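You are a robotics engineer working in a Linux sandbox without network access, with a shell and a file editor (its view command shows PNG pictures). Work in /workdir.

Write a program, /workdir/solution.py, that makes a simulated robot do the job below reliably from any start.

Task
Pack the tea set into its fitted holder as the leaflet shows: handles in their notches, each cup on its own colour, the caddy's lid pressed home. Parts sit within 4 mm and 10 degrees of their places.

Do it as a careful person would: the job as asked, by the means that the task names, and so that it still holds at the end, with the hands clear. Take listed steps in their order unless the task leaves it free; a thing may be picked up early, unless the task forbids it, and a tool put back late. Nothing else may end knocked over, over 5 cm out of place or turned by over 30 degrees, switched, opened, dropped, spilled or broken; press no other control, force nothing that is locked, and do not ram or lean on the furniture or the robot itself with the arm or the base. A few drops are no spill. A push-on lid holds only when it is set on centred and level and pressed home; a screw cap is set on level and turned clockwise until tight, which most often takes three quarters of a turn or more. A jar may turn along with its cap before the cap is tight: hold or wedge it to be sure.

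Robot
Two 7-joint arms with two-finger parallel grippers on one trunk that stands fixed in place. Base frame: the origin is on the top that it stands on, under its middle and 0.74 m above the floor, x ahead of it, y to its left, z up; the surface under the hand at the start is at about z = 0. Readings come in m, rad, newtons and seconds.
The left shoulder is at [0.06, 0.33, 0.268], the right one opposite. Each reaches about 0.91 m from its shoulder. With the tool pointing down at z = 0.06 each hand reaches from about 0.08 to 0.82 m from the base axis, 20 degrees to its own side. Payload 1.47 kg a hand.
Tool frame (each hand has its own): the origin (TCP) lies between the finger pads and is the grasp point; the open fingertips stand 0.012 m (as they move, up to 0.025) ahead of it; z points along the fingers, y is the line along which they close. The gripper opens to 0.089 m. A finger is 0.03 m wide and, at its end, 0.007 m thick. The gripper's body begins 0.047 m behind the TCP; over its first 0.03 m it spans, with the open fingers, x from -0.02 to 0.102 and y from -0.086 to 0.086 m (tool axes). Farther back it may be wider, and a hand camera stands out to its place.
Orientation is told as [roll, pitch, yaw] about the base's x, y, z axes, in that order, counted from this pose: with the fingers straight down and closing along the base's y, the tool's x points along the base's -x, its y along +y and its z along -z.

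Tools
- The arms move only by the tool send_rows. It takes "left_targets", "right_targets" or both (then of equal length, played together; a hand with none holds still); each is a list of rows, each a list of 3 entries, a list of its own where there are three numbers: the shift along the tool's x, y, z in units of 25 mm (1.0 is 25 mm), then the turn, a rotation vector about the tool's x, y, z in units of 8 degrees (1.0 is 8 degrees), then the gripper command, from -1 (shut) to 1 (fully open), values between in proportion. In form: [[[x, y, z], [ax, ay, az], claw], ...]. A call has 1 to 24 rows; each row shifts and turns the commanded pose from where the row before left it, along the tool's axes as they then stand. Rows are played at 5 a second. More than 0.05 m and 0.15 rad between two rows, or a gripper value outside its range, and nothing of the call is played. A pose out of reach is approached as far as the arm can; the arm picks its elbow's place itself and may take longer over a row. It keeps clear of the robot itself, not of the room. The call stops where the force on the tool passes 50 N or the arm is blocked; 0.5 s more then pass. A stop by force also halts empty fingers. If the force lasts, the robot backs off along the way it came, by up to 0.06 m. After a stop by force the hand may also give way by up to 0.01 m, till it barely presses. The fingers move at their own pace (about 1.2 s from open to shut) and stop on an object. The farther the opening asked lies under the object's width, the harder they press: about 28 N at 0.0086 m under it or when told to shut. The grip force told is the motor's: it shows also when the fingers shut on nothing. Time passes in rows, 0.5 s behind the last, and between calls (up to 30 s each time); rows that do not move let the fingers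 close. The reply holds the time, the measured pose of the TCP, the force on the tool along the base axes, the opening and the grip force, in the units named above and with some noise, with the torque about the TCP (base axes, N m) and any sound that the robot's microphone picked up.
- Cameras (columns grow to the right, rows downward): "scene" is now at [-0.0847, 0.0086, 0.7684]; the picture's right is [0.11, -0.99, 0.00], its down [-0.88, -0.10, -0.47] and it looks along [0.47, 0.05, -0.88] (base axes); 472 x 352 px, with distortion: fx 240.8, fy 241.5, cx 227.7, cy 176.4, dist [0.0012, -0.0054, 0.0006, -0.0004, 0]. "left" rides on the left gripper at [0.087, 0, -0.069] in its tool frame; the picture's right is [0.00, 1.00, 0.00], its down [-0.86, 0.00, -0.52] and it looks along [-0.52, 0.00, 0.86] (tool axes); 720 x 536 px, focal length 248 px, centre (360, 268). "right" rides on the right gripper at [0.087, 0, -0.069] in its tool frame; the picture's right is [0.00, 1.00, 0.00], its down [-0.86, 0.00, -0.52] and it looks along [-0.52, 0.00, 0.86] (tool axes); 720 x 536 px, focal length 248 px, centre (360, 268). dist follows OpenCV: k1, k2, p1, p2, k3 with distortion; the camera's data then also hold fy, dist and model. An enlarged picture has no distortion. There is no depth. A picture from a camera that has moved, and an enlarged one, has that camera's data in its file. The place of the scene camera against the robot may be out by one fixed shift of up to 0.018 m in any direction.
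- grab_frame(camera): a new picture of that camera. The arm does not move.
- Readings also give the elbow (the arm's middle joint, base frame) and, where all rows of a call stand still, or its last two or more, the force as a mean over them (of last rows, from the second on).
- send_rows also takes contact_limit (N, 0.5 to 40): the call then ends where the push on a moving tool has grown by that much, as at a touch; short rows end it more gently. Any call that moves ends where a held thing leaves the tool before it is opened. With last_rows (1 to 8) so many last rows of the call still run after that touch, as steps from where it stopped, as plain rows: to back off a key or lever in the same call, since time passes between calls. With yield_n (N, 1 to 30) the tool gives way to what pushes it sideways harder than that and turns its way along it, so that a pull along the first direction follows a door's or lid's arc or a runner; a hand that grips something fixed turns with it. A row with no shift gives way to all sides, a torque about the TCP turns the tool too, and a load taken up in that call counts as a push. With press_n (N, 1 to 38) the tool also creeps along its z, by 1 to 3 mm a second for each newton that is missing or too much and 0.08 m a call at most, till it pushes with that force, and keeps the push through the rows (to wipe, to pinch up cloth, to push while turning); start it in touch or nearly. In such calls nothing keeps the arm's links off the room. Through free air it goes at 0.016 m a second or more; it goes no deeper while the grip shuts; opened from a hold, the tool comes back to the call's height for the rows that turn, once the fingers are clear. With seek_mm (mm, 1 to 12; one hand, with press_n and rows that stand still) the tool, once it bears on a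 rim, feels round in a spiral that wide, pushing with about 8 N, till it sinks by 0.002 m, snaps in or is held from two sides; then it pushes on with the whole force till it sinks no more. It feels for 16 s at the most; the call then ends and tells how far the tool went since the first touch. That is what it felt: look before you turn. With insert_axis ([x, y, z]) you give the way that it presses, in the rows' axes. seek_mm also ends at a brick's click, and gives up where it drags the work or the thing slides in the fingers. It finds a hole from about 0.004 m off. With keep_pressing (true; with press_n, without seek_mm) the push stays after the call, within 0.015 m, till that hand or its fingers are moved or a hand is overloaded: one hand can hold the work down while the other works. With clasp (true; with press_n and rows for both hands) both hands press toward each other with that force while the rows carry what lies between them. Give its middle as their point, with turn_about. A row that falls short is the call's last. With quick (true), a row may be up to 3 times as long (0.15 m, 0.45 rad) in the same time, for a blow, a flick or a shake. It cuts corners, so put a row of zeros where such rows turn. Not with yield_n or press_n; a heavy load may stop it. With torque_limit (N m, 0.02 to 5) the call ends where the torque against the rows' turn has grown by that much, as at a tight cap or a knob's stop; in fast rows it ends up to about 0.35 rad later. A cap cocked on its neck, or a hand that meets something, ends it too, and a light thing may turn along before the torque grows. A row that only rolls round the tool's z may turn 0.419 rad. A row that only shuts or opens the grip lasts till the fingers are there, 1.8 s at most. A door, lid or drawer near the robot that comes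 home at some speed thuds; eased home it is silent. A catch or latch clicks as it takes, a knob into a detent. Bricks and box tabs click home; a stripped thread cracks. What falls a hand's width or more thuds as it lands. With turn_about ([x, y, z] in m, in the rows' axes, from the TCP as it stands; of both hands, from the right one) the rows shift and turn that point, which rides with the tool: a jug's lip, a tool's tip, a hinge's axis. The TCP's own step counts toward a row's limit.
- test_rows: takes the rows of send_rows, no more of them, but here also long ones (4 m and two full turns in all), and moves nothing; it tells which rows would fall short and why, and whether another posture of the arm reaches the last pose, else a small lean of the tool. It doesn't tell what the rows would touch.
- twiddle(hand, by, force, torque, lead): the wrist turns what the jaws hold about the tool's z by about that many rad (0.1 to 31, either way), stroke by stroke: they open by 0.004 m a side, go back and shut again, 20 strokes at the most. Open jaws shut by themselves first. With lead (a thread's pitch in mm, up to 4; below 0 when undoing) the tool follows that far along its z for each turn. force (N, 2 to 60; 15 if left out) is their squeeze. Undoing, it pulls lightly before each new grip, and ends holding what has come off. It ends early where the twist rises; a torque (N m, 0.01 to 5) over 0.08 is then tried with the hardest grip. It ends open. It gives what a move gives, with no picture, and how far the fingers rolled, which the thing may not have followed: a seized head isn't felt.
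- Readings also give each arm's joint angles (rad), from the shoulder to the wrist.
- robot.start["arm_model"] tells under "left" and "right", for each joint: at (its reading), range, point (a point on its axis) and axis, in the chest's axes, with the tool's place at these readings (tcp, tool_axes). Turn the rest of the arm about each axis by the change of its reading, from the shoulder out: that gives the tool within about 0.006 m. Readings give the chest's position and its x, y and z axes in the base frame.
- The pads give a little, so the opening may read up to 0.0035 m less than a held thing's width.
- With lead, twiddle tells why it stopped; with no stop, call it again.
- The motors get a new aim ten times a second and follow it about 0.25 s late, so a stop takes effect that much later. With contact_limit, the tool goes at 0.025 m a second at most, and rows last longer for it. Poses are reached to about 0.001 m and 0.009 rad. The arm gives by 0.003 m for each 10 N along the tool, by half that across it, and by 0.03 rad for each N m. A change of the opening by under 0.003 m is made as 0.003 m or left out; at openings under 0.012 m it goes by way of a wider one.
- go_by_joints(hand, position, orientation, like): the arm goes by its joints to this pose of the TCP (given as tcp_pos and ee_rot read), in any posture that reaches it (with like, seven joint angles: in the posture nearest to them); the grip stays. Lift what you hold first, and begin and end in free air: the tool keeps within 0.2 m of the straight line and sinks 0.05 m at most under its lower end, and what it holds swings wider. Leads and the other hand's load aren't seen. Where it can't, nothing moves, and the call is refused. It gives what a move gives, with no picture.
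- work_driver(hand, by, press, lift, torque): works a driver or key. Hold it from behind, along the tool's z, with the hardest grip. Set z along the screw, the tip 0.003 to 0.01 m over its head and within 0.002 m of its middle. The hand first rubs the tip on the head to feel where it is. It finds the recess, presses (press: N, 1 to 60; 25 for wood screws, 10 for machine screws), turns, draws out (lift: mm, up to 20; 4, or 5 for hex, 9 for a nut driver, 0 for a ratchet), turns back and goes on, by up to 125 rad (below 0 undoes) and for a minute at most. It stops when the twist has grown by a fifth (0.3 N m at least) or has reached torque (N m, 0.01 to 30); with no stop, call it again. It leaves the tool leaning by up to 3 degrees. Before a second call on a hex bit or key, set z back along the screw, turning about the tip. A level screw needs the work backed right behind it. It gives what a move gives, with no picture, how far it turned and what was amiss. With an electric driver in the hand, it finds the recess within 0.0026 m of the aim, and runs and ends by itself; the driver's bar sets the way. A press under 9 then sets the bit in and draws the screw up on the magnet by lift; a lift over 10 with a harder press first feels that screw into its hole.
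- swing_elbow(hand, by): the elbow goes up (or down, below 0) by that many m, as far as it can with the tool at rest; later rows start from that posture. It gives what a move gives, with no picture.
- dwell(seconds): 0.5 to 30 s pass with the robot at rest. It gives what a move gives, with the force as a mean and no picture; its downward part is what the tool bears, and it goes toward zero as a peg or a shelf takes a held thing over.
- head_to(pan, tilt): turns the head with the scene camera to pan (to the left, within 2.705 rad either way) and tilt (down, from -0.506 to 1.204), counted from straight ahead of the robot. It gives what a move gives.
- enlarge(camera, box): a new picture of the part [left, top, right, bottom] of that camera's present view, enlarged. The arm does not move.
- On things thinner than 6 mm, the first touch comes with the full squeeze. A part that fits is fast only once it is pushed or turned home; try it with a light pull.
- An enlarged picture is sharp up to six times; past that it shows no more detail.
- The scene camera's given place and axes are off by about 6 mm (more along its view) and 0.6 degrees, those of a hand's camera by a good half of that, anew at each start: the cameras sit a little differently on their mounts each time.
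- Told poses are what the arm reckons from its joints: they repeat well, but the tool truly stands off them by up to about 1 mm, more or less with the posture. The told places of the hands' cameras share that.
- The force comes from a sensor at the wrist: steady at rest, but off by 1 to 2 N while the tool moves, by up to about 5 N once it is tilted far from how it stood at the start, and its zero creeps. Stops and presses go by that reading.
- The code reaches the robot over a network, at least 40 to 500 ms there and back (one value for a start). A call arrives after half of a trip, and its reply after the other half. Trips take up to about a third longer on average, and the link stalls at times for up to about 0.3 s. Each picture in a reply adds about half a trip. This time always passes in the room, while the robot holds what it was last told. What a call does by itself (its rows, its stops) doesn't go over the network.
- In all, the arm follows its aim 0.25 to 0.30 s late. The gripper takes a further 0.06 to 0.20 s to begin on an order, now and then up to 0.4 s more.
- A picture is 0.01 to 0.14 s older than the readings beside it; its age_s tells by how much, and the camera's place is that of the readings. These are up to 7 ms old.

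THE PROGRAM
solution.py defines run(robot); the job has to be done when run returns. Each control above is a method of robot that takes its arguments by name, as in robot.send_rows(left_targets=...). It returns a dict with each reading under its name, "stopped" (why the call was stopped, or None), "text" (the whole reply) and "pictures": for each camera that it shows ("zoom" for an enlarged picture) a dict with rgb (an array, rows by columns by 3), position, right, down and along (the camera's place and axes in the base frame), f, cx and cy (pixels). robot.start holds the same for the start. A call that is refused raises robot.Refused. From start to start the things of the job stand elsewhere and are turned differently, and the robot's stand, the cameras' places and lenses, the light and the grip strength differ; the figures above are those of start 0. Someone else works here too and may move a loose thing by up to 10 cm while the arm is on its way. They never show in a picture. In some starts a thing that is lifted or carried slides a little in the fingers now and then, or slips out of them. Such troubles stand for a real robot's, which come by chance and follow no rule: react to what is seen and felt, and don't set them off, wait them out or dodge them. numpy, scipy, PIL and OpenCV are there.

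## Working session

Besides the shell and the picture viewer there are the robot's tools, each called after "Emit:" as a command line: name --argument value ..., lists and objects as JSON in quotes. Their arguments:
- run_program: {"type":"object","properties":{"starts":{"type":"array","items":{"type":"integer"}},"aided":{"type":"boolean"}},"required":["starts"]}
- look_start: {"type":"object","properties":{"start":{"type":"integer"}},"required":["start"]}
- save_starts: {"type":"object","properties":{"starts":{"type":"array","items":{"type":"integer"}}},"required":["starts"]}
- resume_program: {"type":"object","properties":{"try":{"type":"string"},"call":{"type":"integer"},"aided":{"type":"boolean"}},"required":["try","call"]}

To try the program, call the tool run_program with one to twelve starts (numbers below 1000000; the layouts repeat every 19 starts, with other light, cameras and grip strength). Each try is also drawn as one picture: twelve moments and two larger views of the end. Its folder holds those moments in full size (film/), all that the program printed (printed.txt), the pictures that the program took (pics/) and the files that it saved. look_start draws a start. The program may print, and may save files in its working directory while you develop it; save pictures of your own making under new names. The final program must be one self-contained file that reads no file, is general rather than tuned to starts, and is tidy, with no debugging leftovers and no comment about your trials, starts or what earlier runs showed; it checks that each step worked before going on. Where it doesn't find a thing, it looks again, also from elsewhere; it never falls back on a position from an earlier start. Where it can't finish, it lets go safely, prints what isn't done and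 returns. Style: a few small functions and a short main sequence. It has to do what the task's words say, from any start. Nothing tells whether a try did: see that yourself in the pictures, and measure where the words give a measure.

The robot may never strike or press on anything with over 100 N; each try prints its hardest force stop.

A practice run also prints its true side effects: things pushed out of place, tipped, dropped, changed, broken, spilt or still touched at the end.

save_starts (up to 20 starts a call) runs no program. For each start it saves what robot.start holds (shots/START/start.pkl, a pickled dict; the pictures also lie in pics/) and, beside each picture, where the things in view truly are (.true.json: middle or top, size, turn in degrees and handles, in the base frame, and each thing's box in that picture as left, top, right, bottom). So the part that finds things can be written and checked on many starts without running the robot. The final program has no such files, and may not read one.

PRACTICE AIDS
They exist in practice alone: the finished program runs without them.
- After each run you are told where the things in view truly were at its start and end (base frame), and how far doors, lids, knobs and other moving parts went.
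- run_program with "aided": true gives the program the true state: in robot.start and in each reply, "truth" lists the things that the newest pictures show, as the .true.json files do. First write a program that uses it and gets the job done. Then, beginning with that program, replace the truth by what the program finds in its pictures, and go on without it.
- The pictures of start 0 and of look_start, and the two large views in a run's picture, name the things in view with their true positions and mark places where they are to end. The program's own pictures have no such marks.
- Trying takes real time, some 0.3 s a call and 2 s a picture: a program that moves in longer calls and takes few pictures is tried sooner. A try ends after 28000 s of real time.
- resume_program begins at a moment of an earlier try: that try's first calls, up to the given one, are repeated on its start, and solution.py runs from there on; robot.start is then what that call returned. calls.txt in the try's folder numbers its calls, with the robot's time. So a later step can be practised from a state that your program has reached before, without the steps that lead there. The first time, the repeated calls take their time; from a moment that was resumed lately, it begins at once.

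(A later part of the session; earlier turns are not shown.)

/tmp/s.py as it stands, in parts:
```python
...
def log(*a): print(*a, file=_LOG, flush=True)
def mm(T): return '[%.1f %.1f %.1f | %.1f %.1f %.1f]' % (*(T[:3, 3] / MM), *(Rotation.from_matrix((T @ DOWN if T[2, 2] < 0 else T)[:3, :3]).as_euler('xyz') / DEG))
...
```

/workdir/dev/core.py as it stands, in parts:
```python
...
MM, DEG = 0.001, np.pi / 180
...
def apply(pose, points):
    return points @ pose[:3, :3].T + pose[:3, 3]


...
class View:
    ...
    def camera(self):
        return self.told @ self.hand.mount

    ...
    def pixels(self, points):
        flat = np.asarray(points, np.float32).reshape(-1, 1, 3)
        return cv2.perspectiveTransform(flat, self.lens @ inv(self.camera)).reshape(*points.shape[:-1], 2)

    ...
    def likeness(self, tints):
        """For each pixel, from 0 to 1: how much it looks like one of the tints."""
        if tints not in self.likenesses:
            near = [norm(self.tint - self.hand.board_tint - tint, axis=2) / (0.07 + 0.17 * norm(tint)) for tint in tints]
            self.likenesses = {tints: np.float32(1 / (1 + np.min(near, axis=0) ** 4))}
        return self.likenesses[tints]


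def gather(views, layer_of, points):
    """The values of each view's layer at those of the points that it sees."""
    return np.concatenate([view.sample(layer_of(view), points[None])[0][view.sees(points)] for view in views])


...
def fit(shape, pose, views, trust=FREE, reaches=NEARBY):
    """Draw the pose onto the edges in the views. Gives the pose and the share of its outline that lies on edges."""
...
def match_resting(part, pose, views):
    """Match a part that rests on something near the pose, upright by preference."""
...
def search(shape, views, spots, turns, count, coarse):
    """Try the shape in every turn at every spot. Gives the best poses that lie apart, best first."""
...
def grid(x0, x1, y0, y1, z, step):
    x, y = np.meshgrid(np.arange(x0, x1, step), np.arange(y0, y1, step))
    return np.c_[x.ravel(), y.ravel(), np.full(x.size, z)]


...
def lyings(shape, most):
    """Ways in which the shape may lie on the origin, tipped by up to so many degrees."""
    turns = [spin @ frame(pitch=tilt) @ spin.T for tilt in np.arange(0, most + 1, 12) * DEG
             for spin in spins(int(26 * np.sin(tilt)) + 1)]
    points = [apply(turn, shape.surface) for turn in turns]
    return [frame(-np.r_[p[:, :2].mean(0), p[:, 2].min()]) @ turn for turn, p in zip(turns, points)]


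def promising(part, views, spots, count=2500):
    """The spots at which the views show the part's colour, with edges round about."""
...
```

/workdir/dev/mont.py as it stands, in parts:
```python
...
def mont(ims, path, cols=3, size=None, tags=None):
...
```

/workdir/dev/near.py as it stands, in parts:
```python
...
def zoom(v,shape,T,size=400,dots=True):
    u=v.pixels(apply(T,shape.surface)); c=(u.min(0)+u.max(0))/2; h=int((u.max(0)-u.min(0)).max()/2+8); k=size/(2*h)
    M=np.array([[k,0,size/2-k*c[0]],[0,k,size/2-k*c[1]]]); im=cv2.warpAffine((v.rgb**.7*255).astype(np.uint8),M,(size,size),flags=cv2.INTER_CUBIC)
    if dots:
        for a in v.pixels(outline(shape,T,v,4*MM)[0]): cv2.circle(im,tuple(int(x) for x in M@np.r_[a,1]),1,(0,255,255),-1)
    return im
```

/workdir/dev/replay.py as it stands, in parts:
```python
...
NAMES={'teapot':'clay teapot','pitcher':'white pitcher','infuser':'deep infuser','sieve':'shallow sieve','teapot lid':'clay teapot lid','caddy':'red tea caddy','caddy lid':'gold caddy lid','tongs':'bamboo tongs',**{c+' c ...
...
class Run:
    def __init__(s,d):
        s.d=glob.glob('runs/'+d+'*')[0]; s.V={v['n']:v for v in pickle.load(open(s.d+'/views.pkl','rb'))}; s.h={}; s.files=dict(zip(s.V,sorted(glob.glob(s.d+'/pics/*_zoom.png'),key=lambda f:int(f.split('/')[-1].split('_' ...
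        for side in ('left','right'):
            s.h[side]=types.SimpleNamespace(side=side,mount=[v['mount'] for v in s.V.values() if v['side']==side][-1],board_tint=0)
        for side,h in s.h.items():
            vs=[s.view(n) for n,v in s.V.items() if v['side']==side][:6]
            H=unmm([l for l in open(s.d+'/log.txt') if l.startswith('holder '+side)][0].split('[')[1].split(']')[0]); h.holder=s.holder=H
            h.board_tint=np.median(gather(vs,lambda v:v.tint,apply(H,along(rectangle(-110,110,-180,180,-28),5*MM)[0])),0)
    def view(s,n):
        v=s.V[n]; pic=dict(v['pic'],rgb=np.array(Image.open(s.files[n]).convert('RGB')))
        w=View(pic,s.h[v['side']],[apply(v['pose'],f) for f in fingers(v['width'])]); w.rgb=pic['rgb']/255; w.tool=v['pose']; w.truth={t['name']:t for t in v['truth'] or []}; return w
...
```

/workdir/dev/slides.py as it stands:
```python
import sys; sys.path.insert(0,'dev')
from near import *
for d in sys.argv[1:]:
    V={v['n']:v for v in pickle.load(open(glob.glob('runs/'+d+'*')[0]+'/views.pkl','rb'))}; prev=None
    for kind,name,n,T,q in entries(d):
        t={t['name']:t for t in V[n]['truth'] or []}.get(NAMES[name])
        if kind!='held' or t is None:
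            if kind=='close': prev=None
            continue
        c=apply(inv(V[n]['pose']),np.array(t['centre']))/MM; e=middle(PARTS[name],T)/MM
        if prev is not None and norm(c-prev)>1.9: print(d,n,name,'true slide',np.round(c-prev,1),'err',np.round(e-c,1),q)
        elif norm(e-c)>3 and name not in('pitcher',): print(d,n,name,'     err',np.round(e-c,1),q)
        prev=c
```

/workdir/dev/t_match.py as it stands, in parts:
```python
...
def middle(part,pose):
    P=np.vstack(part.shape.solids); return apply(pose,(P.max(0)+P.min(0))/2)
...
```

```bash
cd /workdir; for r in 66 67 68 69; do echo == $r; grep -n -E "DROP|SETBACK|^found|^plan|^close|stand up" runs/024_start$r/log.txt | awk -F: '{print}' | python -c "
import sys,re
cur=None;n=0
for l in sys.stdin:
    if 'DROP' in l: cur=re.search(r'DROP (.*?) \[',l)[1]; n=0
    if cur and (cur+' [' in l or 'SETBACK '+cur+' ' in l or 'plan '+cur+' ' in l) and 'let go on' not in l:
        n+=1
        if n<=(7 if '$r' in ('66','67','68') else 3): print(l.rstrip()[:135])
"; done
```

```text
== 66
108:DROP teapot [405.8 242.2 60.8 | 0.4 -0.3 -5.1]
180:found teapot [388.0 263.8 34.0 | -89.5 -32.7 19.6] 0.33
181:plan teapot left (-30, 135, 0) (-30, 135, 0) 3.80 5.37 tries 1
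185:close teapot [388.0 263.4 34.4 | -89.9 -32.3 19.3] moved [0.1 -0.5 -0.4 | -0.5 0.3 0.4] 0.49
189:SETBACK teapot the fingers met something
209:found teapot [381.0 248.6 35.0 | -88.4 14.8 -163.4] 0.36
218:SETBACK teapot no grip has room
439:DROP sieve [336.2 302.0 95.0 | -0.1 -6.6 -37.4]
460:found sieve [299.6 280.7 6.4 | -1.6 -0.3 -0.1] 0.72
465:plan sieve left (0, 195, 0) (0, 120, 0) 0.31 0.00 tries 1
468:close sieve [299.9 280.9 6.3 | -1.0 -0.1 -0.1] moved [0.3 0.2 -0.1 | 0.7 0.2 0.0] 0.76
503:DROP caddy [391.7 -44.5 66.1 | 0.2 0.1 32.2]
527:found caddy [390.6 -45.0 34.0 | -0.1 -0.0 -0.0] 0.72
532:plan caddy right (0, 225, 0) (0, -30, 0) 0.00 0.00 tries 1
535:close caddy [390.6 -45.3 34.1 | -0.4 -0.2 -0.0] moved [-0.0 -0.3 0.2 | -0.3 -0.2 0.0] 0.61
558:plan caddy lid right (0, 165, 0) (0, 240, 0) 0.57 0.00 tries 1
601:DROP white cup [271.1 88.3 66.0 | 0.2 -5.3 43.4]
630:found white cup [268.9 88.3 34.5 | 1.8 0.7 0.0] 0.82
635:plan white cup left (0, 120, 0) (0, 240, 0) 0.00 0.53 tries 1
638:close white cup [269.1 88.1 34.4 | 1.0 0.7 0.0] moved [0.2 -0.1 -0.1 | -0.8 -0.0 -0.0] 0.76
674:DROP green cup [395.7 20.9 109.9 | -0.0 6.6 64.0]
699:found green cup [441.3 56.2 6.0 | 0.3 -0.2 0.0] 0.79
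705:plan green cup left (0, 180, 0) (0, 210, 0) 0.48 0.53 tries 1
709:close green cup [440.9 55.9 6.1 | -0.1 0.1 0.0] moved [-0.4 -0.3 0.0 | -0.4 0.4 0.0] 0.67
== 67
76:DROP teapot [405.1 82.3 58.4 | -0.1 0.0 14.2]
104:found teapot [399.8 439.9 0.1 | 0.5 0.2 32.7] 0.58
105:plan teapot left (0, 195, 0) (0, 195, 0) 0.02 0.77 tries 1
108:close teapot [399.9 439.6 0.1 | 0.1 0.2 32.9] moved [-0.1 -0.2 -0.1 | -0.5 0.1 0.2] 0.48
144:DROP pitcher [421.4 7.8 98.0 | -0.1 -0.1 -74.6]
167:found pitcher [470.5 -19.8 32.7 | -89.0 -31.2 94.6] 0.49
173:plan pitcher right (120, 225, 30) (120, 225, 30) 5.90 6.12 tries 1
177:close pitcher [470.3 -20.4 33.6 | -87.8 -31.4 93.7] moved [0.0 -1.1 -0.3 | -0.7 0.8 0.2] 0.64
181:SETBACK pitcher the fingers met something
223:found pitcher [551.4 -193.2 8.4 | -21.2 -10.2 121.8] 0.34
251:SETBACK pitcher it was not found
431:DROP teapot lid [300.7 100.6 60.8 | 0.5 -0.2 -6.9]
452:found teapot lid [319.1 120.3 29.3 | -41.6 -20.1 112.5] 0.34
461:SETBACK teapot lid no grip has room
522:found teapot lid [319.1 120.1 29.3 | -41.4 -19.8 112.3] 0.44
531:SETBACK teapot lid no grip has room
551:found teapot lid [319.2 120.2 29.3 | -41.3 -19.7 112.2] 0.44
560:SETBACK teapot lid no grip has room
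762:DROP caddy [412.7 -320.9 65.5 | 0.1 -0.3 22.4]
808:found caddy [405.5 -321.7 5.9 | 0.1 -0.1 0.0] 0.77
830:found caddy [405.0 -321.2 5.9 | 0.2 0.3 0.0] 0.73
831:plan caddy right (15, 180, 0) (15, -90, 0) 0.50 0.57 tries 1
834:close caddy [405.3 -321.4 6.1 | 0.2 0.3 0.0] moved [0.3 -0.2 0.2 | -0.0 -0.0 -0.0] 0.76
857:plan caddy lid right (0, 195, 0) (0, 210, 0) 0.57 0.00 tries 1
900:DROP white cup [346.4 -52.7 99.2 | 0.3 0.0 23.8]
919:found white cup [364.4 -72.4 37.0 | 81.5 20.5 17.0] 0.53
928:SETBACK white cup no grip has room
995:found white cup [364.4 -72.5 36.9 | 81.6 20.5 17.1] 0.66
1004:SETBACK white cup no grip has room
1025:found white cup [364.3 -72.4 36.9 | 82.1 20.5 17.1] 0.67
1034:SETBACK white cup no grip has room
1218:DROP blue cup [348.5 -268.5 57.7 | -0.1 0.1 54.0]
1239:found blue cup [348.3 -268.0 6.0 | 0.1 0.2 0.0] 0.76
1240:plan blue cup right (0, 210, 0) (0, -30, 0) 0.00 0.53 tries 1
1243:close blue cup [348.7 -267.7 6.0 | 0.1 -0.1 0.0] moved [0.3 0.3 0.0 | -0.0 -0.3 0.0] 0.71
1278:DROP yellow cup [361.3 -172.8 112.5 | -0.2 -0.3 -36.1]
1299:SETBACK yellow cup it was not found
1357:SETBACK yellow cup it was not found
1372:SETBACK yellow cup it was not found
1388:SETBACK yellow cup it was not found
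1450:SETBACK yellow cup it was not found
1466:SETBACK yellow cup it was not found
1502:DROP tongs [423.8 -8.9 99.0 | 0.3 -0.2 16.4]
1532:found tongs [442.9 -8.3 8.1 | 4.1 -1.6 47.8] 0.41
1538:plan tongs right (0, 180, 10) (0, 180, 10) 3.81 7.32 tries 1
1542:close tongs [446.0 -4.7 3.9 | 1.9 -4.0 47.9] moved [4.6 -0.1 -4.3 | -2.2 -2.4 0.3] 0.42
1546:SETBACK tongs the fingers met something
1589:found tongs [445.3 -7.7 4.1 | 5.2 -4.2 47.7] 0.50
1611:found tongs [445.0 -9.9 8.0 | 2.1 0.1 48.4] 0.48
== 68
82:DROP teapot [401.8 225.4 59.7 | 0.2 -0.0 5.9]
112:found teapot [420.4 340.8 6.1 | 0.3 0.2 17.1] 0.52
113:plan teapot left (0, 195, 0) (0, 195, 0) 0.02 0.77 tries 1
116:close teapot [420.2 340.5 6.0 | 0.2 0.1 17.1] moved [-0.2 -0.2 -0.1 | -0.1 -0.2 0.0] 0.44
178:DROP infuser [479.2 368.5 40.3 | -0.0 0.3 -15.8]
202:found infuser [597.5 276.1 15.4 | 64.3 -36.7 -23.4] 0.33
207:SETBACK infuser no grip has room
272:found infuser [547.7 185.4 21.5 | -12.6 -68.1 13.3] 0.39
273:plan infuser left (-30, 180, 0) (-30, 180, 0) 1.14 1.08 tries 1
276:close infuser [546.3 185.5 21.2 | -11.7 -66.1 12.2] moved [-0.8 0.1 1.2 | -0.1 2.1 -0.0] 0.16
278:SETBACK infuser it is not where it was
483:DROP sieve [290.2 297.8 53.3 | -0.1 -9.9 -21.4]
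504:found sieve [287.1 300.1 6.1 | -0.4 0.1 0.1] 0.71
509:plan sieve left (0, 165, 0) (0, 120, 0) 0.09 0.00 tries 1
512:close sieve [287.3 300.0 6.2 | -0.7 -0.1 0.1] moved [0.2 -0.1 0.1 | -0.3 -0.3 0.0] 0.67
547:DROP caddy [384.5 -32.9 81.1 | -0.2 0.1 12.9]
571:found caddy [384.6 -32.9 34.0 | -0.4 -0.0 -0.0] 0.72
576:plan caddy right (0, 240, 0) (0, -30, 0) 0.00 0.00 tries 1
580:close caddy [384.9 -33.0 34.2 | -0.5 -0.3 0.0] moved [0.2 -0.1 0.2 | -0.1 -0.3 0.0] 0.72
603:plan caddy lid right (0, 210, 0) (0, 240, 0) 0.55 0.00 tries 1
615:DROP caddy lid [452.5 -241.3 36.6 | 0.6 -0.8 4.1]
634:found caddy lid [449.6 -238.7 6.8 | -1.4 1.6 -0.1] 0.76
635:plan caddy lid right (0, 210, 0) (0, 240, 0) 0.54 0.00 tries 1
638:close caddy lid [450.1 -238.0 6.4 | 1.1 -0.3 -0.0] moved [0.5 0.8 -0.4 | 2.5 -1.9 -0.0] 0.63
678:DROP white cup [230.1 -24.7 61.2 | -1.0 -16.4 10.2]
698:found white cup [187.8 -73.9 35.3 | -29.1 -56.1 51.3] 0.35
703:plan white cup right (90, 195, 30) (90, 195, 30) 4.11 4.11 tries 1
706:close white cup [186.6 -76.7 37.2 | -16.4 -49.0 46.3] moved [0.0 -2.4 -2.6 | -8.8 7.7 -0.5] 0.26
708:SETBACK white cup it is not where it was
775:found white cup [224.5 -62.7 23.0 | 61.9 -74.1 -46.6] 0.51
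776:plan white cup right (-45, 195, 0) (-45, 195, 0) 1.97 2.06 tries 2
921:DROP yellow cup [318.6 -53.1 104.9 | -0.0 0.1 59.7]
945:found yellow cup [318.1 -52.8 34.2 | -0.6 0.6 -0.0] 0.78
950:plan yellow cup right (0, 225, 0) (0, 45, 0) 0.00 0.79 tries 1
953:close yellow cup [318.4 -52.8 34.1 | -0.2 -0.1 -0.0] moved [0.3 0.1 -0.2 | 0.4 -0.7 -0.0] 0.67
== 69
81:DROP teapot [398.3 212.4 62.4 | -0.1 -0.2 -10.3]
110:found teapot [442.8 320.6 6.3 | 0.7 0.3 13.4] 0.55
111:plan teapot left (0, 195, 0) (0, 195, 0) 0.02 0.77 tries 1
145:DROP pitcher [330.6 243.6 94.5 | 0.1 -0.1 -96.6]
165:found pitcher [286.5 248.9 32.7 | 89.3 -31.3 56.6] 0.49
170:plan pitcher left (-90, -45, 0) (-90, -45, 0) 4.11 4.45 tries 1
295:DROP infuser [405.4 383.6 35.5 | -0.2 0.1 -17.7]
319:found infuser [405.4 383.6 6.4 | -0.4 1.0 -0.0] 0.70
320:plan infuser left (0, 195, 0) (0, 120, 0) 0.00 0.00 tries 1
354:DROP sieve [291.9 409.2 48.2 | -0.0 0.1 -39.8]
378:found sieve [285.3 421.6 6.2 | -0.1 -0.2 -0.2] 0.67
379:plan sieve left (0, 225, 0) (0, 120, 0) 0.08 0.00 tries 1
444:DROP caddy [427.3 -67.0 58.4 | 0.0 -0.0 15.1]
465:found caddy [454.9 -85.2 26.6 | 89.6 45.8 54.2] 0.51
470:plan caddy right (75, 135, 0) (75, 135, 0) 2.84 2.86 tries 1
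644:DROP white cup [375.0 -255.1 32.2 | -0.0 -0.5 -0.0]
664:found white cup [374.9 -255.1 6.1 | -0.2 0.1 -0.1] 0.78
665:plan white cup right (0, 210, 0) (0, -60, 0) 0.00 0.54 tries 1
```

```bash
cd /workdir; cat dev/near.py dev/mont.py dev/track.py; ls runs/024_start67/film
```

```text
# collect near views with the true pose of flat-standing parts
import sys; sys.path.insert(0,'dev')
from replay import *
import re,os
def entries(d):
    n=None; out=[]
    for l in open(glob.glob('runs/'+d+'*')[0]+'/log.txt'):
        if l.startswith('   pic'): n=int(l.split()[1])
        m=re.match(r'(close|held|check) (.*?) (\[.*?\]).* (-?[\d.]+)$',l)
        if m: out.append((m[1],m[2],n,unmm(m[3])@(DOWN if m[1]=='held' else np.eye(4)),float(m[4])))
    return out
def collect(runs,skip=()):
    """per part: list of (tag, kind, view, pose with true height)"""
    out={}
    for d in runs:
        R=Run(d); flat={}
        for kind,name,n,T,q in entries(d):
            side=R.V[n]['side']
            if (d,side) in skip: continue
            p=PARTS[name]
            if kind=='close':
                v=R.view(n); t=v.truth.get(NAMES[name]); flat[name]=None
                if t and q>.3 and tilt_of(T)<6*DEG and abs(t['centre'][2]-middle(p,frame((0,0,.006)))[2])<.0008 and norm(np.array(t['centre'])-middle(p,T))<.006:
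                    P=frame((*T[:2,3],.006),yaw=np.arctan2(T[1,0],T[0,0])); flat[name]=[P,None,0]
                    out.setdefault(name,[]).append((f'{d}:{n}','close',v,P,np.array(t['centre'])))
                    # tool pose when the jaws shut
                    L=open(R.d+'/log.txt').read().split(f'   pic {n} ')[1].split('\n'); rows=[l for l in L if l.startswith('   rows')]
                    flat[name][1]=unmm(rows[2].split('[')[1].split(']')[0])@DOWN
            elif kind=='held' and flat.get(name) and flat[name][2]<2:
                v=R.view(n); flat[name][2]+=1
                out[name].append((f'{d}:{n}','held',v,v.tool@inv(flat[name][1])@flat[name][0],None))
            elif kind=='check': flat[name]=None
    return out
RUNS=['010_start20','012_start38','012_start40','012_start41','012_start42','012_start43','012_start45']
SKIP=[('012_start41','left')]
def zoom(v,shape,T,size=400,dots=True):
    u=v.pixels(apply(T,shape.surface)); c=(u.min(0)+u.max(0))/2; h=int((u.max(0)-u.min(0)).max()/2+8); k=size/(2*h)
    M=np.array([[k,0,size/2-k*c[0]],[0,k,size/2-k*c[1]]]); im=cv2.warpAffine((v.rgb**.7*255).astype(np.uint8),M,(size,size),flags=cv2.INTER_CUBIC)
    if dots:
        for a in v.pixels(outline(shape,T,v,4*MM)[0]): cv2.circle(im,tuple(int(x) for x in M@np.r_[a,1]),1,(0,255,255),-1)
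    return im
import pickle, sys
from PIL import Image, ImageDraw
def mont(ims, path, cols=3, size=None, tags=None):
    ims=[Image.fromarray(i) if not isinstance(i,Image.Image) else i for i in ims]
    w,h=size or (max(i.size[0] for i in ims), max(i.size[1] for i in ims))
    W=Image.new('RGB',(w*cols,h*((len(ims)+cols-1)//cols)))
    for k,i in enumerate(ims):
        if size:
            s=min(w/i.size[0],h/i.size[1]); i=i.resize((int(i.size[0]*s),int(i.size[1]*s)),Image.LANCZOS)
        else: i=i.copy()
        if tags: ImageDraw.Draw(i).text((4,4),str(tags[k]),fill=(0,255,255))
        W.paste(i,((k%cols)*w,(k//cols)*h))
    W.save(path)
import sys,pickle,glob,numpy as np
V=pickle.load(open(glob.glob('runs/'+sys.argv[1]+'*')[0]+'/views.pkl','rb'))
last={}
for v in V:
    for t in v['truth'] or []:
        if any(k in t['name'] for k in sys.argv[2:]):
            c=np.array(t['centre'])*1e3; y=t.get('yaw',0)
            if t['name'] not in last or np.abs(c-last[t['name']][0]).max()>1.1 or abs(y-last[t['name']][1])>1.5:
                print(v['n'],t['name'],np.round(c,1),y,np.round(np.array(t['size'])*1e3)); last[t['name']]=(c,y)
00_0s.png
01_55s.png
02_181s.png
03_298s.png
04_486s.png
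05_754s.png
06_1156s.png
07_1421s.png
08_1755s.png
09_2179s.png
10_2830s.png
11_3398s.png
```

```bash
cd /workdir; sed -n 181,190p runs/024_start66/log.txt | cut -c1-200;  sed -n 173,182p runs/024_start67/log.txt | cut -c1-200; cat > dev/t_drop.py <<'EOF'
import sys; sys.path.insert(0,'dev')
from near import *; from mont import mont
def after(run,line,k=0):
    L=open(glob.glob('runs/'+run+'*')[0]+'/log.txt').read().split('\n')
    return [int(l.split()[1]) for l in L[line:] if l.startswith('   pic')][k]
def crop(v,p,half=.08,size=400):
    c=v.pixels(np.array([p]))[0]; h=half/norm(np.array(p)-v.camera[:3,3])*v.lens[0,0]; k=size/(2*h)
    return cv2.warpAffine((v.rgb**.7*255).astype(np.uint8),np.array([[k,0,size/2-k*c[0]],[0,k,size/2-k*c[1]]]),(size,size),flags=cv2.INTER_CUBIC)
if __name__=='__main__':
    ims=[];tags=[]
    for run,line,name in [('024_start66',181,'teapot'),('024_start66',190,'teapot'),('024_start67',173,'pitcher'),('024_start67',251,'pitcher'),('024_start67',431,'teapot lid'),('024_start67',900,'white cup'),('024_start67',1278,'yellow cup'),('024_start67',1502,'tongs'),('024_start68',178,'infuser')]:
        R=Run(run)
        for k in (0,1,2):
            v=R.view(after(run,line,k)); t=v.truth.get(NAMES[name])
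            if t: ims.append(crop(v,t['centre'])); tags.append(f'{run[-2:]} {name} {np.round(np.array(t["centre"])*1e3)}'); break
    mont(ims,'view/drops.png',3,tags=tags)
EOF
python dev/t_drop.py
```

```text
plan teapot left (-30, 135, 0) (-30, 135, 0) 3.80 5.37 tries 1
   rows left 26 {} [385.9 310.3 111.7 | 23.2 57.4 129.8] off [0.3 0.9 -0.6 | 0.1 -0.0 0.1] w 69.5 [ 0.2 -1.3 -0.3] None 422.6 
   rows left 26 {} [386.0 310.3 101.6 | 23.2 57.3 129.9] off [0.3 0.8 -0.5 | 0.1 -0.1 -0.0] w 69.5 [-0.4 -1.4 -0.4] None 423.8 
   pic 134 left
close teapot [388.0 263.4 34.4 | -89.9 -32.3 19.3] moved [0.1 -0.5 -0.4 | -0.5 0.3 0.4] 0.49
   rows left 2 {} [384.6 308.8 85.9 | 24.4 57.5 130.4] off [-0.3 -0.3 0.4 | 0.0 -0.0 -0.1] w 69.5 [-0.4 -1.5 -0.3] None 425.5 
   rows left 12 {'contact_limit': 5} [377.0 306.4 51.9 | 24.5 57.4 130.5] off [8.3 -0.0 -4.9 | 0.0 -0.0 -0.2] w 69.5 [-0.4 -1.4 -0.7] stopped in row 12 (left hand): the force on the tool changed by as
   rows left 6 {} [376.8 307.2 102.0 | 24.4 57.4 130.4] off [-0.3 -0.1 -0.8 | 0.1 -0.0 0.1] w 69.5 [-0.5 -1.5 -0.4] None 430.5 
SETBACK teapot the fingers met something
   rows left 8 {} [376.2 307.2 199.8 | -0.1 0.1 130.3] off [-0.4 0.5 0.2 | 0.1 0.1 0.1] w 69.5 [ 0.3 -0.1 -0.3] None 432.9 
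plan pitcher right (120, 225, 30) (120, 225, 30) 5.90 6.12 tries 1
   rows right 27 {} [481.1 -28.4 113.6 | 15.0 27.1 -167.7] off [-0.1 -0.0 1.2 | -0.1 0.0 0.1] w 64.9 [ 0.   0.  -0.7] None 341.4 
   rows right 27 {} [473.2 -1.8 105.2 | 15.7 28.2 -167.2] off [0.5 0.1 0.5 | -0.1 -0.0 0.1] w 64.9 [ 0.1  0.  -0.6] None 342.7 
   pic 132 right
close pitcher [470.3 -20.4 33.6 | -87.8 -31.4 93.7] moved [0.0 -1.1 -0.3 | -0.7 0.8 0.2] 0.64
   rows right 2 {} [472.8 -6.6 91.1 | 15.4 27.3 -167.3] off [-0.4 0.4 0.6 | 0.0 0.1 -0.2] w 64.9 [ 0.2  0.1 -0.3] None 344.2 
   rows right 12 {'contact_limit': 5} [474.1 -14.6 53.9 | 15.3 27.3 -167.8] off [3.3 -0.5 -5.3 | -0.1 -0.0 0.2] w 64.9 [-0.2 -0.6  1. ] stopped in row 12 (right hand): the force on the tool changed by
   rows right 6 {} [474.1 -16.0 102.8 | 15.4 27.3 -167.8] off [-0.8 1.1 1.2 | -0.1 0.0 0.0] w 64.9 [ 0.1  0.3 -0.5] None 349.4 
SETBACK pitcher the fingers met something
   rows right 4 {} [473.9 -15.4 200.1 | 0.0 0.1 -167.7] off [-0.1 -0.6 -0.1 | 0.0 0.1 -0.1] w 64.9 [0.3 0.2 0. ] None 350.9 bash:  5337 Killed                     python dev/t_drop.py
```

View /workdir/view/drops.png

```text
The path /workdir/view/drops.png does not exist. Please provide a valid path.
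```

```bash
cd /workdir; sed -i "s/vs=\[s.view(n) for n,v in s.V.items() if v\['side'\]==side\]\[:6\]/vs=[s.view(n) for n in [n for n,v in s.V.items() if v['side']==side][:6]]/" dev/replay.py; python dev/t_drop.py
```

```text
(no output)
```

View /workdir/view/drops.png

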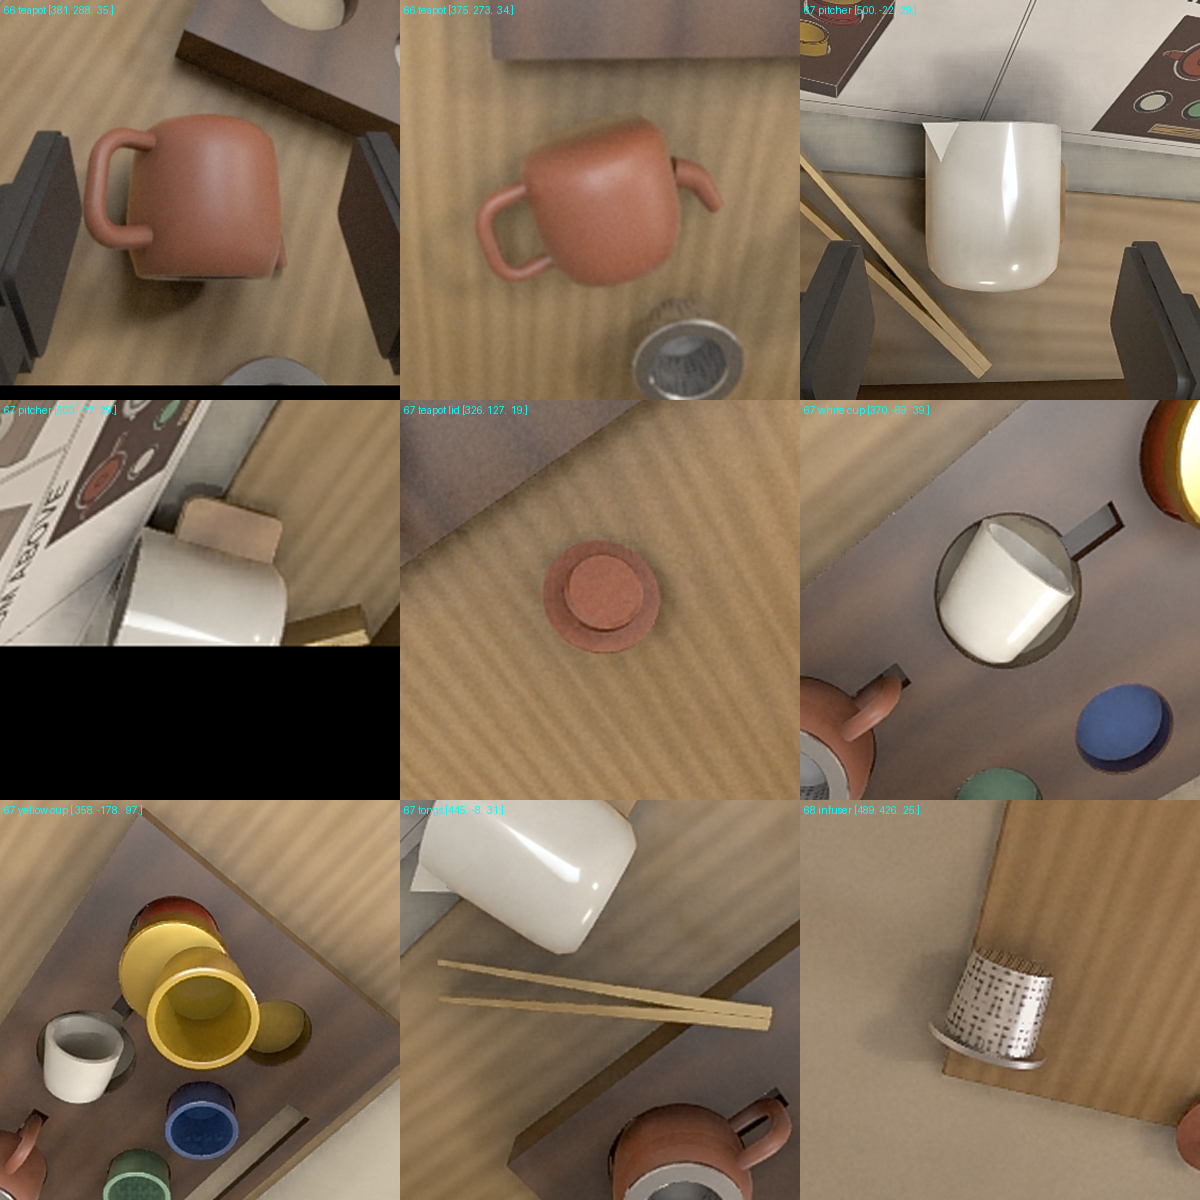

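```bash
cd /workdir; sed -n 183,252p runs/024_start67/log.txt | grep -E "seen|found|pic|SETB" | cut -c1-120 | head -48; sed -n 178,290p runs/024_start68/log.txt | grep -E "seen|found inf|SETB" | cut -c1-120 | head -32; python dev/track.py 024_start67 pitcher | head; python dev/track.py 024_start68 infuser | head
```

```text
   pic 142 right
   pic 144 right
   pic 147 right
   pic 149 right
   pic 152 right
   pic 155 right
   pic 161 left
   pic 163 left
   pic 166 left
   pic 168 left
   pic 171 left
   pic 174 left
found pitcher [551.4 -193.2 8.4 | -21.2 -10.2 121.8] 0.34
found infuser [260.3 334.1 4.9 | -17.1 0.1 -1.0] 0.45
found sieve [174.0 297.0 0.4 | -0.9 0.2 -0.0] 0.54
found teapot lid [239.0 171.1 6.3 | 0.0 -0.4 -0.0] 0.46
found caddy [445.2 -280.4 5.8 | 0.0 0.1 0.0] 0.78
found caddy lid [292.3 -274.0 6.1 | -0.0 -0.7 -0.0] 0.70
found white cup [354.1 -345.1 6.1 | 0.0 0.1 -0.0] 0.80
found green cup [401.6 -444.8 6.2 | 0.7 0.5 -0.0] 0.73
found blue cup [301.0 -427.3 6.1 | -0.5 0.1 0.0] 0.73
found yellow cup [461.2 -211.4 6.0 | -0.1 0.0 0.0] 0.76
found tongs [470.3 23.8 6.7 | 4.4 -0.0 47.2] 0.69
   pic 180 right
   pic 182 right
   pic 184 right
   seen [681.8 -45.8 7.2 | -19.4 3.4 106.1] 0.14
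   seen [526.9 -190.7 15.1 | 23.6 -10.4 113.7] 0.11
   seen [673.1 -138.1 8.4 | -16.4 -17.7 57.4] 0.06
   seen [559.0 -117.5 8.9 | 1.9 -25.1 74.0] 0.13
   seen [596.3 -142.2 22.4 | -68.6 -33.6 73.1] 0.23
   seen [551.6 -190.3 8.5 | -24.0 -11.3 123.0] 0.02
   seen [363.7 -89.3 19.8 | 0.0 0.0 -88.9] 0.18
SETBACK pitcher it was not found
SETBACK infuser let go on purpose
   seen [488.7 413.2 7.8 | -27.1 10.3 -2.1] 0.10
   seen [589.0 218.1 14.4 | -22.0 -22.6 5.3] 0.13
   seen [563.2 255.0 6.8 | 2.9 -24.4 -1.6] 0.13
   seen [409.9 216.4 20.4 | 1.5 -2.3 -0.3] 0.06
   seen [577.9 292.3 15.4 | 64.9 -36.9 -24.1] 0.29
   seen [597.5 276.1 15.4 | 64.3 -36.7 -23.4] 0.33
   seen [607.9 270.5 21.4 | 64.7 -36.7 -23.4] 0.28
   seen [621.1 256.9 15.3 | 63.9 -36.4 -22.6] 0.33
   seen [478.1 369.5 40.2 | -0.2 2.7 -15.8] 0.00
   seen [367.8 164.9 40.0 | 0.0 -0.0 -0.0] 0.08
found infuser [597.5 276.1 15.4 | 64.3 -36.7 -23.4] 0.33
SETBACK infuser no grip has room
   seen [502.5 433.2 7.5 | 26.1 -9.6 -3.6] 0.22
   seen [548.5 208.6 6.0 | -5.7 -20.8 1.2] 0.15
   seen [553.6 123.0 12.8 | -8.1 -23.5 1.5] 0.16
   seen [549.0 181.4 7.1 | -9.6 -24.7 1.8] 0.16
   seen [547.7 185.4 21.5 | -12.6 -68.1 13.3] 0.39
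   seen [548.1 201.0 21.4 | -13.3 -68.5 13.4] 0.38
   seen [547.2 173.1 15.5 | -13.3 -69.8 14.5] 0.33
   seen [598.3 278.2 15.6 | 68.8 -36.5 -23.0] 0.10
   seen [366.4 161.7 40.1 | 0.0 -0.0 0.0] 0.01
found infuser [547.7 185.4 21.5 | -12.6 -68.1 13.3] 0.39
SETBACK infuser it is not where it was
   seen [400.6 66.9 35.0 | -3.2 -2.8 0.2] 0.21
   seen [544.8 185.0 6.6 | -6.2 -22.8 1.4] 0.13
6 white pitcher [438. 277.  35.] -32.0 [78. 52. 58.]
72 white pitcher [438. 280.  35.] -31.0 [78. 52. 58.]
106 white pitcher [439. 280.  50.] -31.0 [78. 52. 58.]
118 white pitcher [500. -22.  29.] -85.0 [78. 52. 58.]
1093 white pitcher [501. -28.  30.] -72.0 [78. 52. 58.]
1244 white pitcher [501. -30.  30.] -70.0 [78. 52. 58.]
1334 white pitcher [501. -30.  30.] -68.0 [78. 52. 58.]
6 deep infuser [486. 462.  24.] 139.0 [49. 47. 35.]
130 deep infuser [486. 462.  39.] 140.0 [49. 47. 35.]
140 deep infuser [489. 426.  25.] 166.0 [49. 47. 35.]
```

```bash
cd /workdir; grep -H "left the tool" runs/0{1,2}*/log.txt | cut -c1-150; python dev/slides.py $(ls runs | grep -E '^0(18|19|20|21|23)_' ) 2>&1 | cut -c1-150 | head -40
```

```text
runs/012_start40/log.txt:   rows left 23 {} [294.6 237.5 113.9 | -0.1 0.1 138.2] off [-181.1 73.2 -17.7 | 0.3 0.1 -48.0] w 14.0 [-0.1  0.2 -0.3] stopp
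runs/012_start40/log.txt:SETBACK pitcher stopped in row 9 (left hand): the held thing left the tool; the commanded pose is now the measured one
runs/012_start43/log.txt:   rows right 3 {} [292.1 -59.9 95.8 | 0.2 0.6 -134.5] off [0.9 -1.0 -1.4 | -0.5 -0.2 0.1] w 0.0 [ 0.   0.2 -0.2] stopped in 
runs/012_start43/log.txt:SETBACK blue cup stopped in row 3 (right hand): the held thing left the tool; the commanded pose is now the measured one
runs/018_start53/log.txt:   rows right 12 {} [429.2 -156.2 120.0 | -0.3 0.0 -136.8] off [0.4 68.9 -9.7 | -0.1 0.1 17.5] w 26.5 [-0.8 -0.3 -0.2] stoppe
runs/018_start53/log.txt:SETBACK caddy stopped in row 6 (right hand): the held thing left the tool; the commanded pose is now the measured one
runs/019_start48/log.txt:   rows right 13 {} [426.5 -246.2 123.7 | 0.3 -0.1 -141.5] off [-34.9 87.6 -11.7 | 0.5 -0.4 21.7] w 20.8 [ 0.5 -0.1 -0.1] sto
runs/019_start48/log.txt:SETBACK caddy stopped in row 5 (right hand): the held thing left the tool; the commanded pose is now the measured one
runs/023_start79/log.txt:   rows left 28 {} [406.0 232.2 100.1 | 0.1 0.1 -177.0] off [-60.4 -32.7 -1.7 | -0.1 0.6 -92.0] w 22.8 [ 0.2  0.2 -0.1] stopp
runs/023_start79/log.txt:SETBACK teapot stopped in row 13 (left hand): the held thing left the tool; the commanded pose is now the measured one
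018_start48 165 infuser true slide [ 2.3  0.1 -3.2] err [-4.   0.1  2.2] 0.52
018_start48 167 infuser      err [-3.8 -0.2  1.6] 0.52
018_start48 290 green cup      err [-4.4  0.1  5.1] 0.25
018_start48 294 green cup true slide [-2.5 -0.   3.4] err [-8.2 -0.   8.8] 0.39
018_start53 86 pitcher true slide [0.7 0.8 3.2] err [-2.8  0.2  0.8] 0.55
019_start48 618 green cup true slide [-1.3  1.2  4.1] err [ 0.1 -0.6 -0.1] 0.43
019_start48 666 yellow cup true slide [0.  0.2 4.6] err [-1.1  0.4 -0.5] 0.62
019_start49 103 infuser true slide [-0.4  0.2 -3.6] err [ 0.2  0.1 -0.2] 0.61
019_start49 147 infuser true slide [ 0.1 -0.2 -6. ] err [-0.4  0.1  0.1] 0.6
019_start49 246 sieve      err [ 2.4  0.2 -5.5] 0.64
019_start49 250 sieve      err [ 2.4 -0.4 -5.6] 0.64
020_start54 281 yellow cup true slide [ 2.  -0.3  0.4] err [-1.3  0.6 -0.2] 0.62
020_start55 272 caddy lid true slide [-0.4 -0.1  2. ] err [ 1.6  0.  -1. ] 0.42
020_start55 298 white cup true slide [-0.5 -0.   4.6] err [ 0.6  0.2 -0.7] 0.57
020_start55 380 tongs true slide [ 1.9  0.5 -0.1] err [-1.8 -0.3  0.4] 0.68
020_start55 385 tongs      err [-2.8 -0.4  2.5] 0.66
020_start55 394 tongs      err [-2.6 -0.1  2. ] 0.66
020_start58 65 teapot true slide [-0.5  1.3  1.4] err [ 0.6 -1.6 -0.1] 0.59
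020_start58 243 green cup true slide [1.3 0.1 3. ] err [-0.4 -0.7  0.7] 0.53
021_start59 65 teapot true slide [0.9 1.7 0.5] err [ 0.8 -0.7 -0.5] 0.62
023_start79 200 pitcher true slide [ 0.9 -0.6  2.2] err [-0.   0.8 -0.4] 0.57
```

```bash
cd /workdir; cat > /tmp/t1.py <<'EOF'
import sys; sys.path.insert(0,'dev')
from t_drop import *
R=Run('024_start68'); part=PARTS['infuser']
views=[R.view(after('024_start68',178,k)) for k in range(3)]
c=np.array([.489,.426,.025])
spots=grid(c[0]-.012,c[0]+.012,c[1]-.012,c[1]+.012,3*MM,2.5*MM)
res=[]
for pose in search(part.shape,views,spots,lyings(part.shape,180),2,1):
    p,s=fit(part.shape,pose,views); print(mm(pose),mm(p),s); q,s2=match_resting(part,p,views); print(mm(q),s2,middle(part,q)); res.append(q)
    print('like',gather(views,lambda v:v.likeness(part.tints),apply(q,part.shape.surface)).mean(), np.median(gather(views,lambda v:v.tint-v.hand.board_tint,apply(q,part.shape.surface)),0))
x,y=.479,.3685
allspots=grid(x-.15,x+.15,y-.15,y+.15,3*MM,2.5*MM); pr=promising(part,views,allspots); print((norm(pr[:,:2]-c[:2],axis=1)<.006).sum())
mont([zoom(v,part.shape,res[0]) for v in views],'view/inf.png',3)
EOF
python /tmp/t1.py
```

```text
[486.6 407.6 23.6 | -84.0 6.9 -6.2] [487.0 409.0 19.2 | -79.0 6.5 -3.8] 0.3828280970955478
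[487.8 409.4 22.2 | -77.6 6.2 -2.2] 0.4749375640647661 [0.48886436 0.42644575 0.02587825]
like 0.733442 [-0.20507625 -0.03597939  0.24020605]
[476.2 424.8 30.6 | 66.3 -74.9 -80.9] [474.8 424.6 25.3 | 69.9 -74.6 -77.4] 0.19494954657366895
[474.7 424.5 27.4 | 68.7 -74.2 -74.3] 0.17796504884268974 [0.49203192 0.423008   0.02570199]
like 0.66902566 [-0.1723759  -0.01871421  0.1899292 ]
21
```

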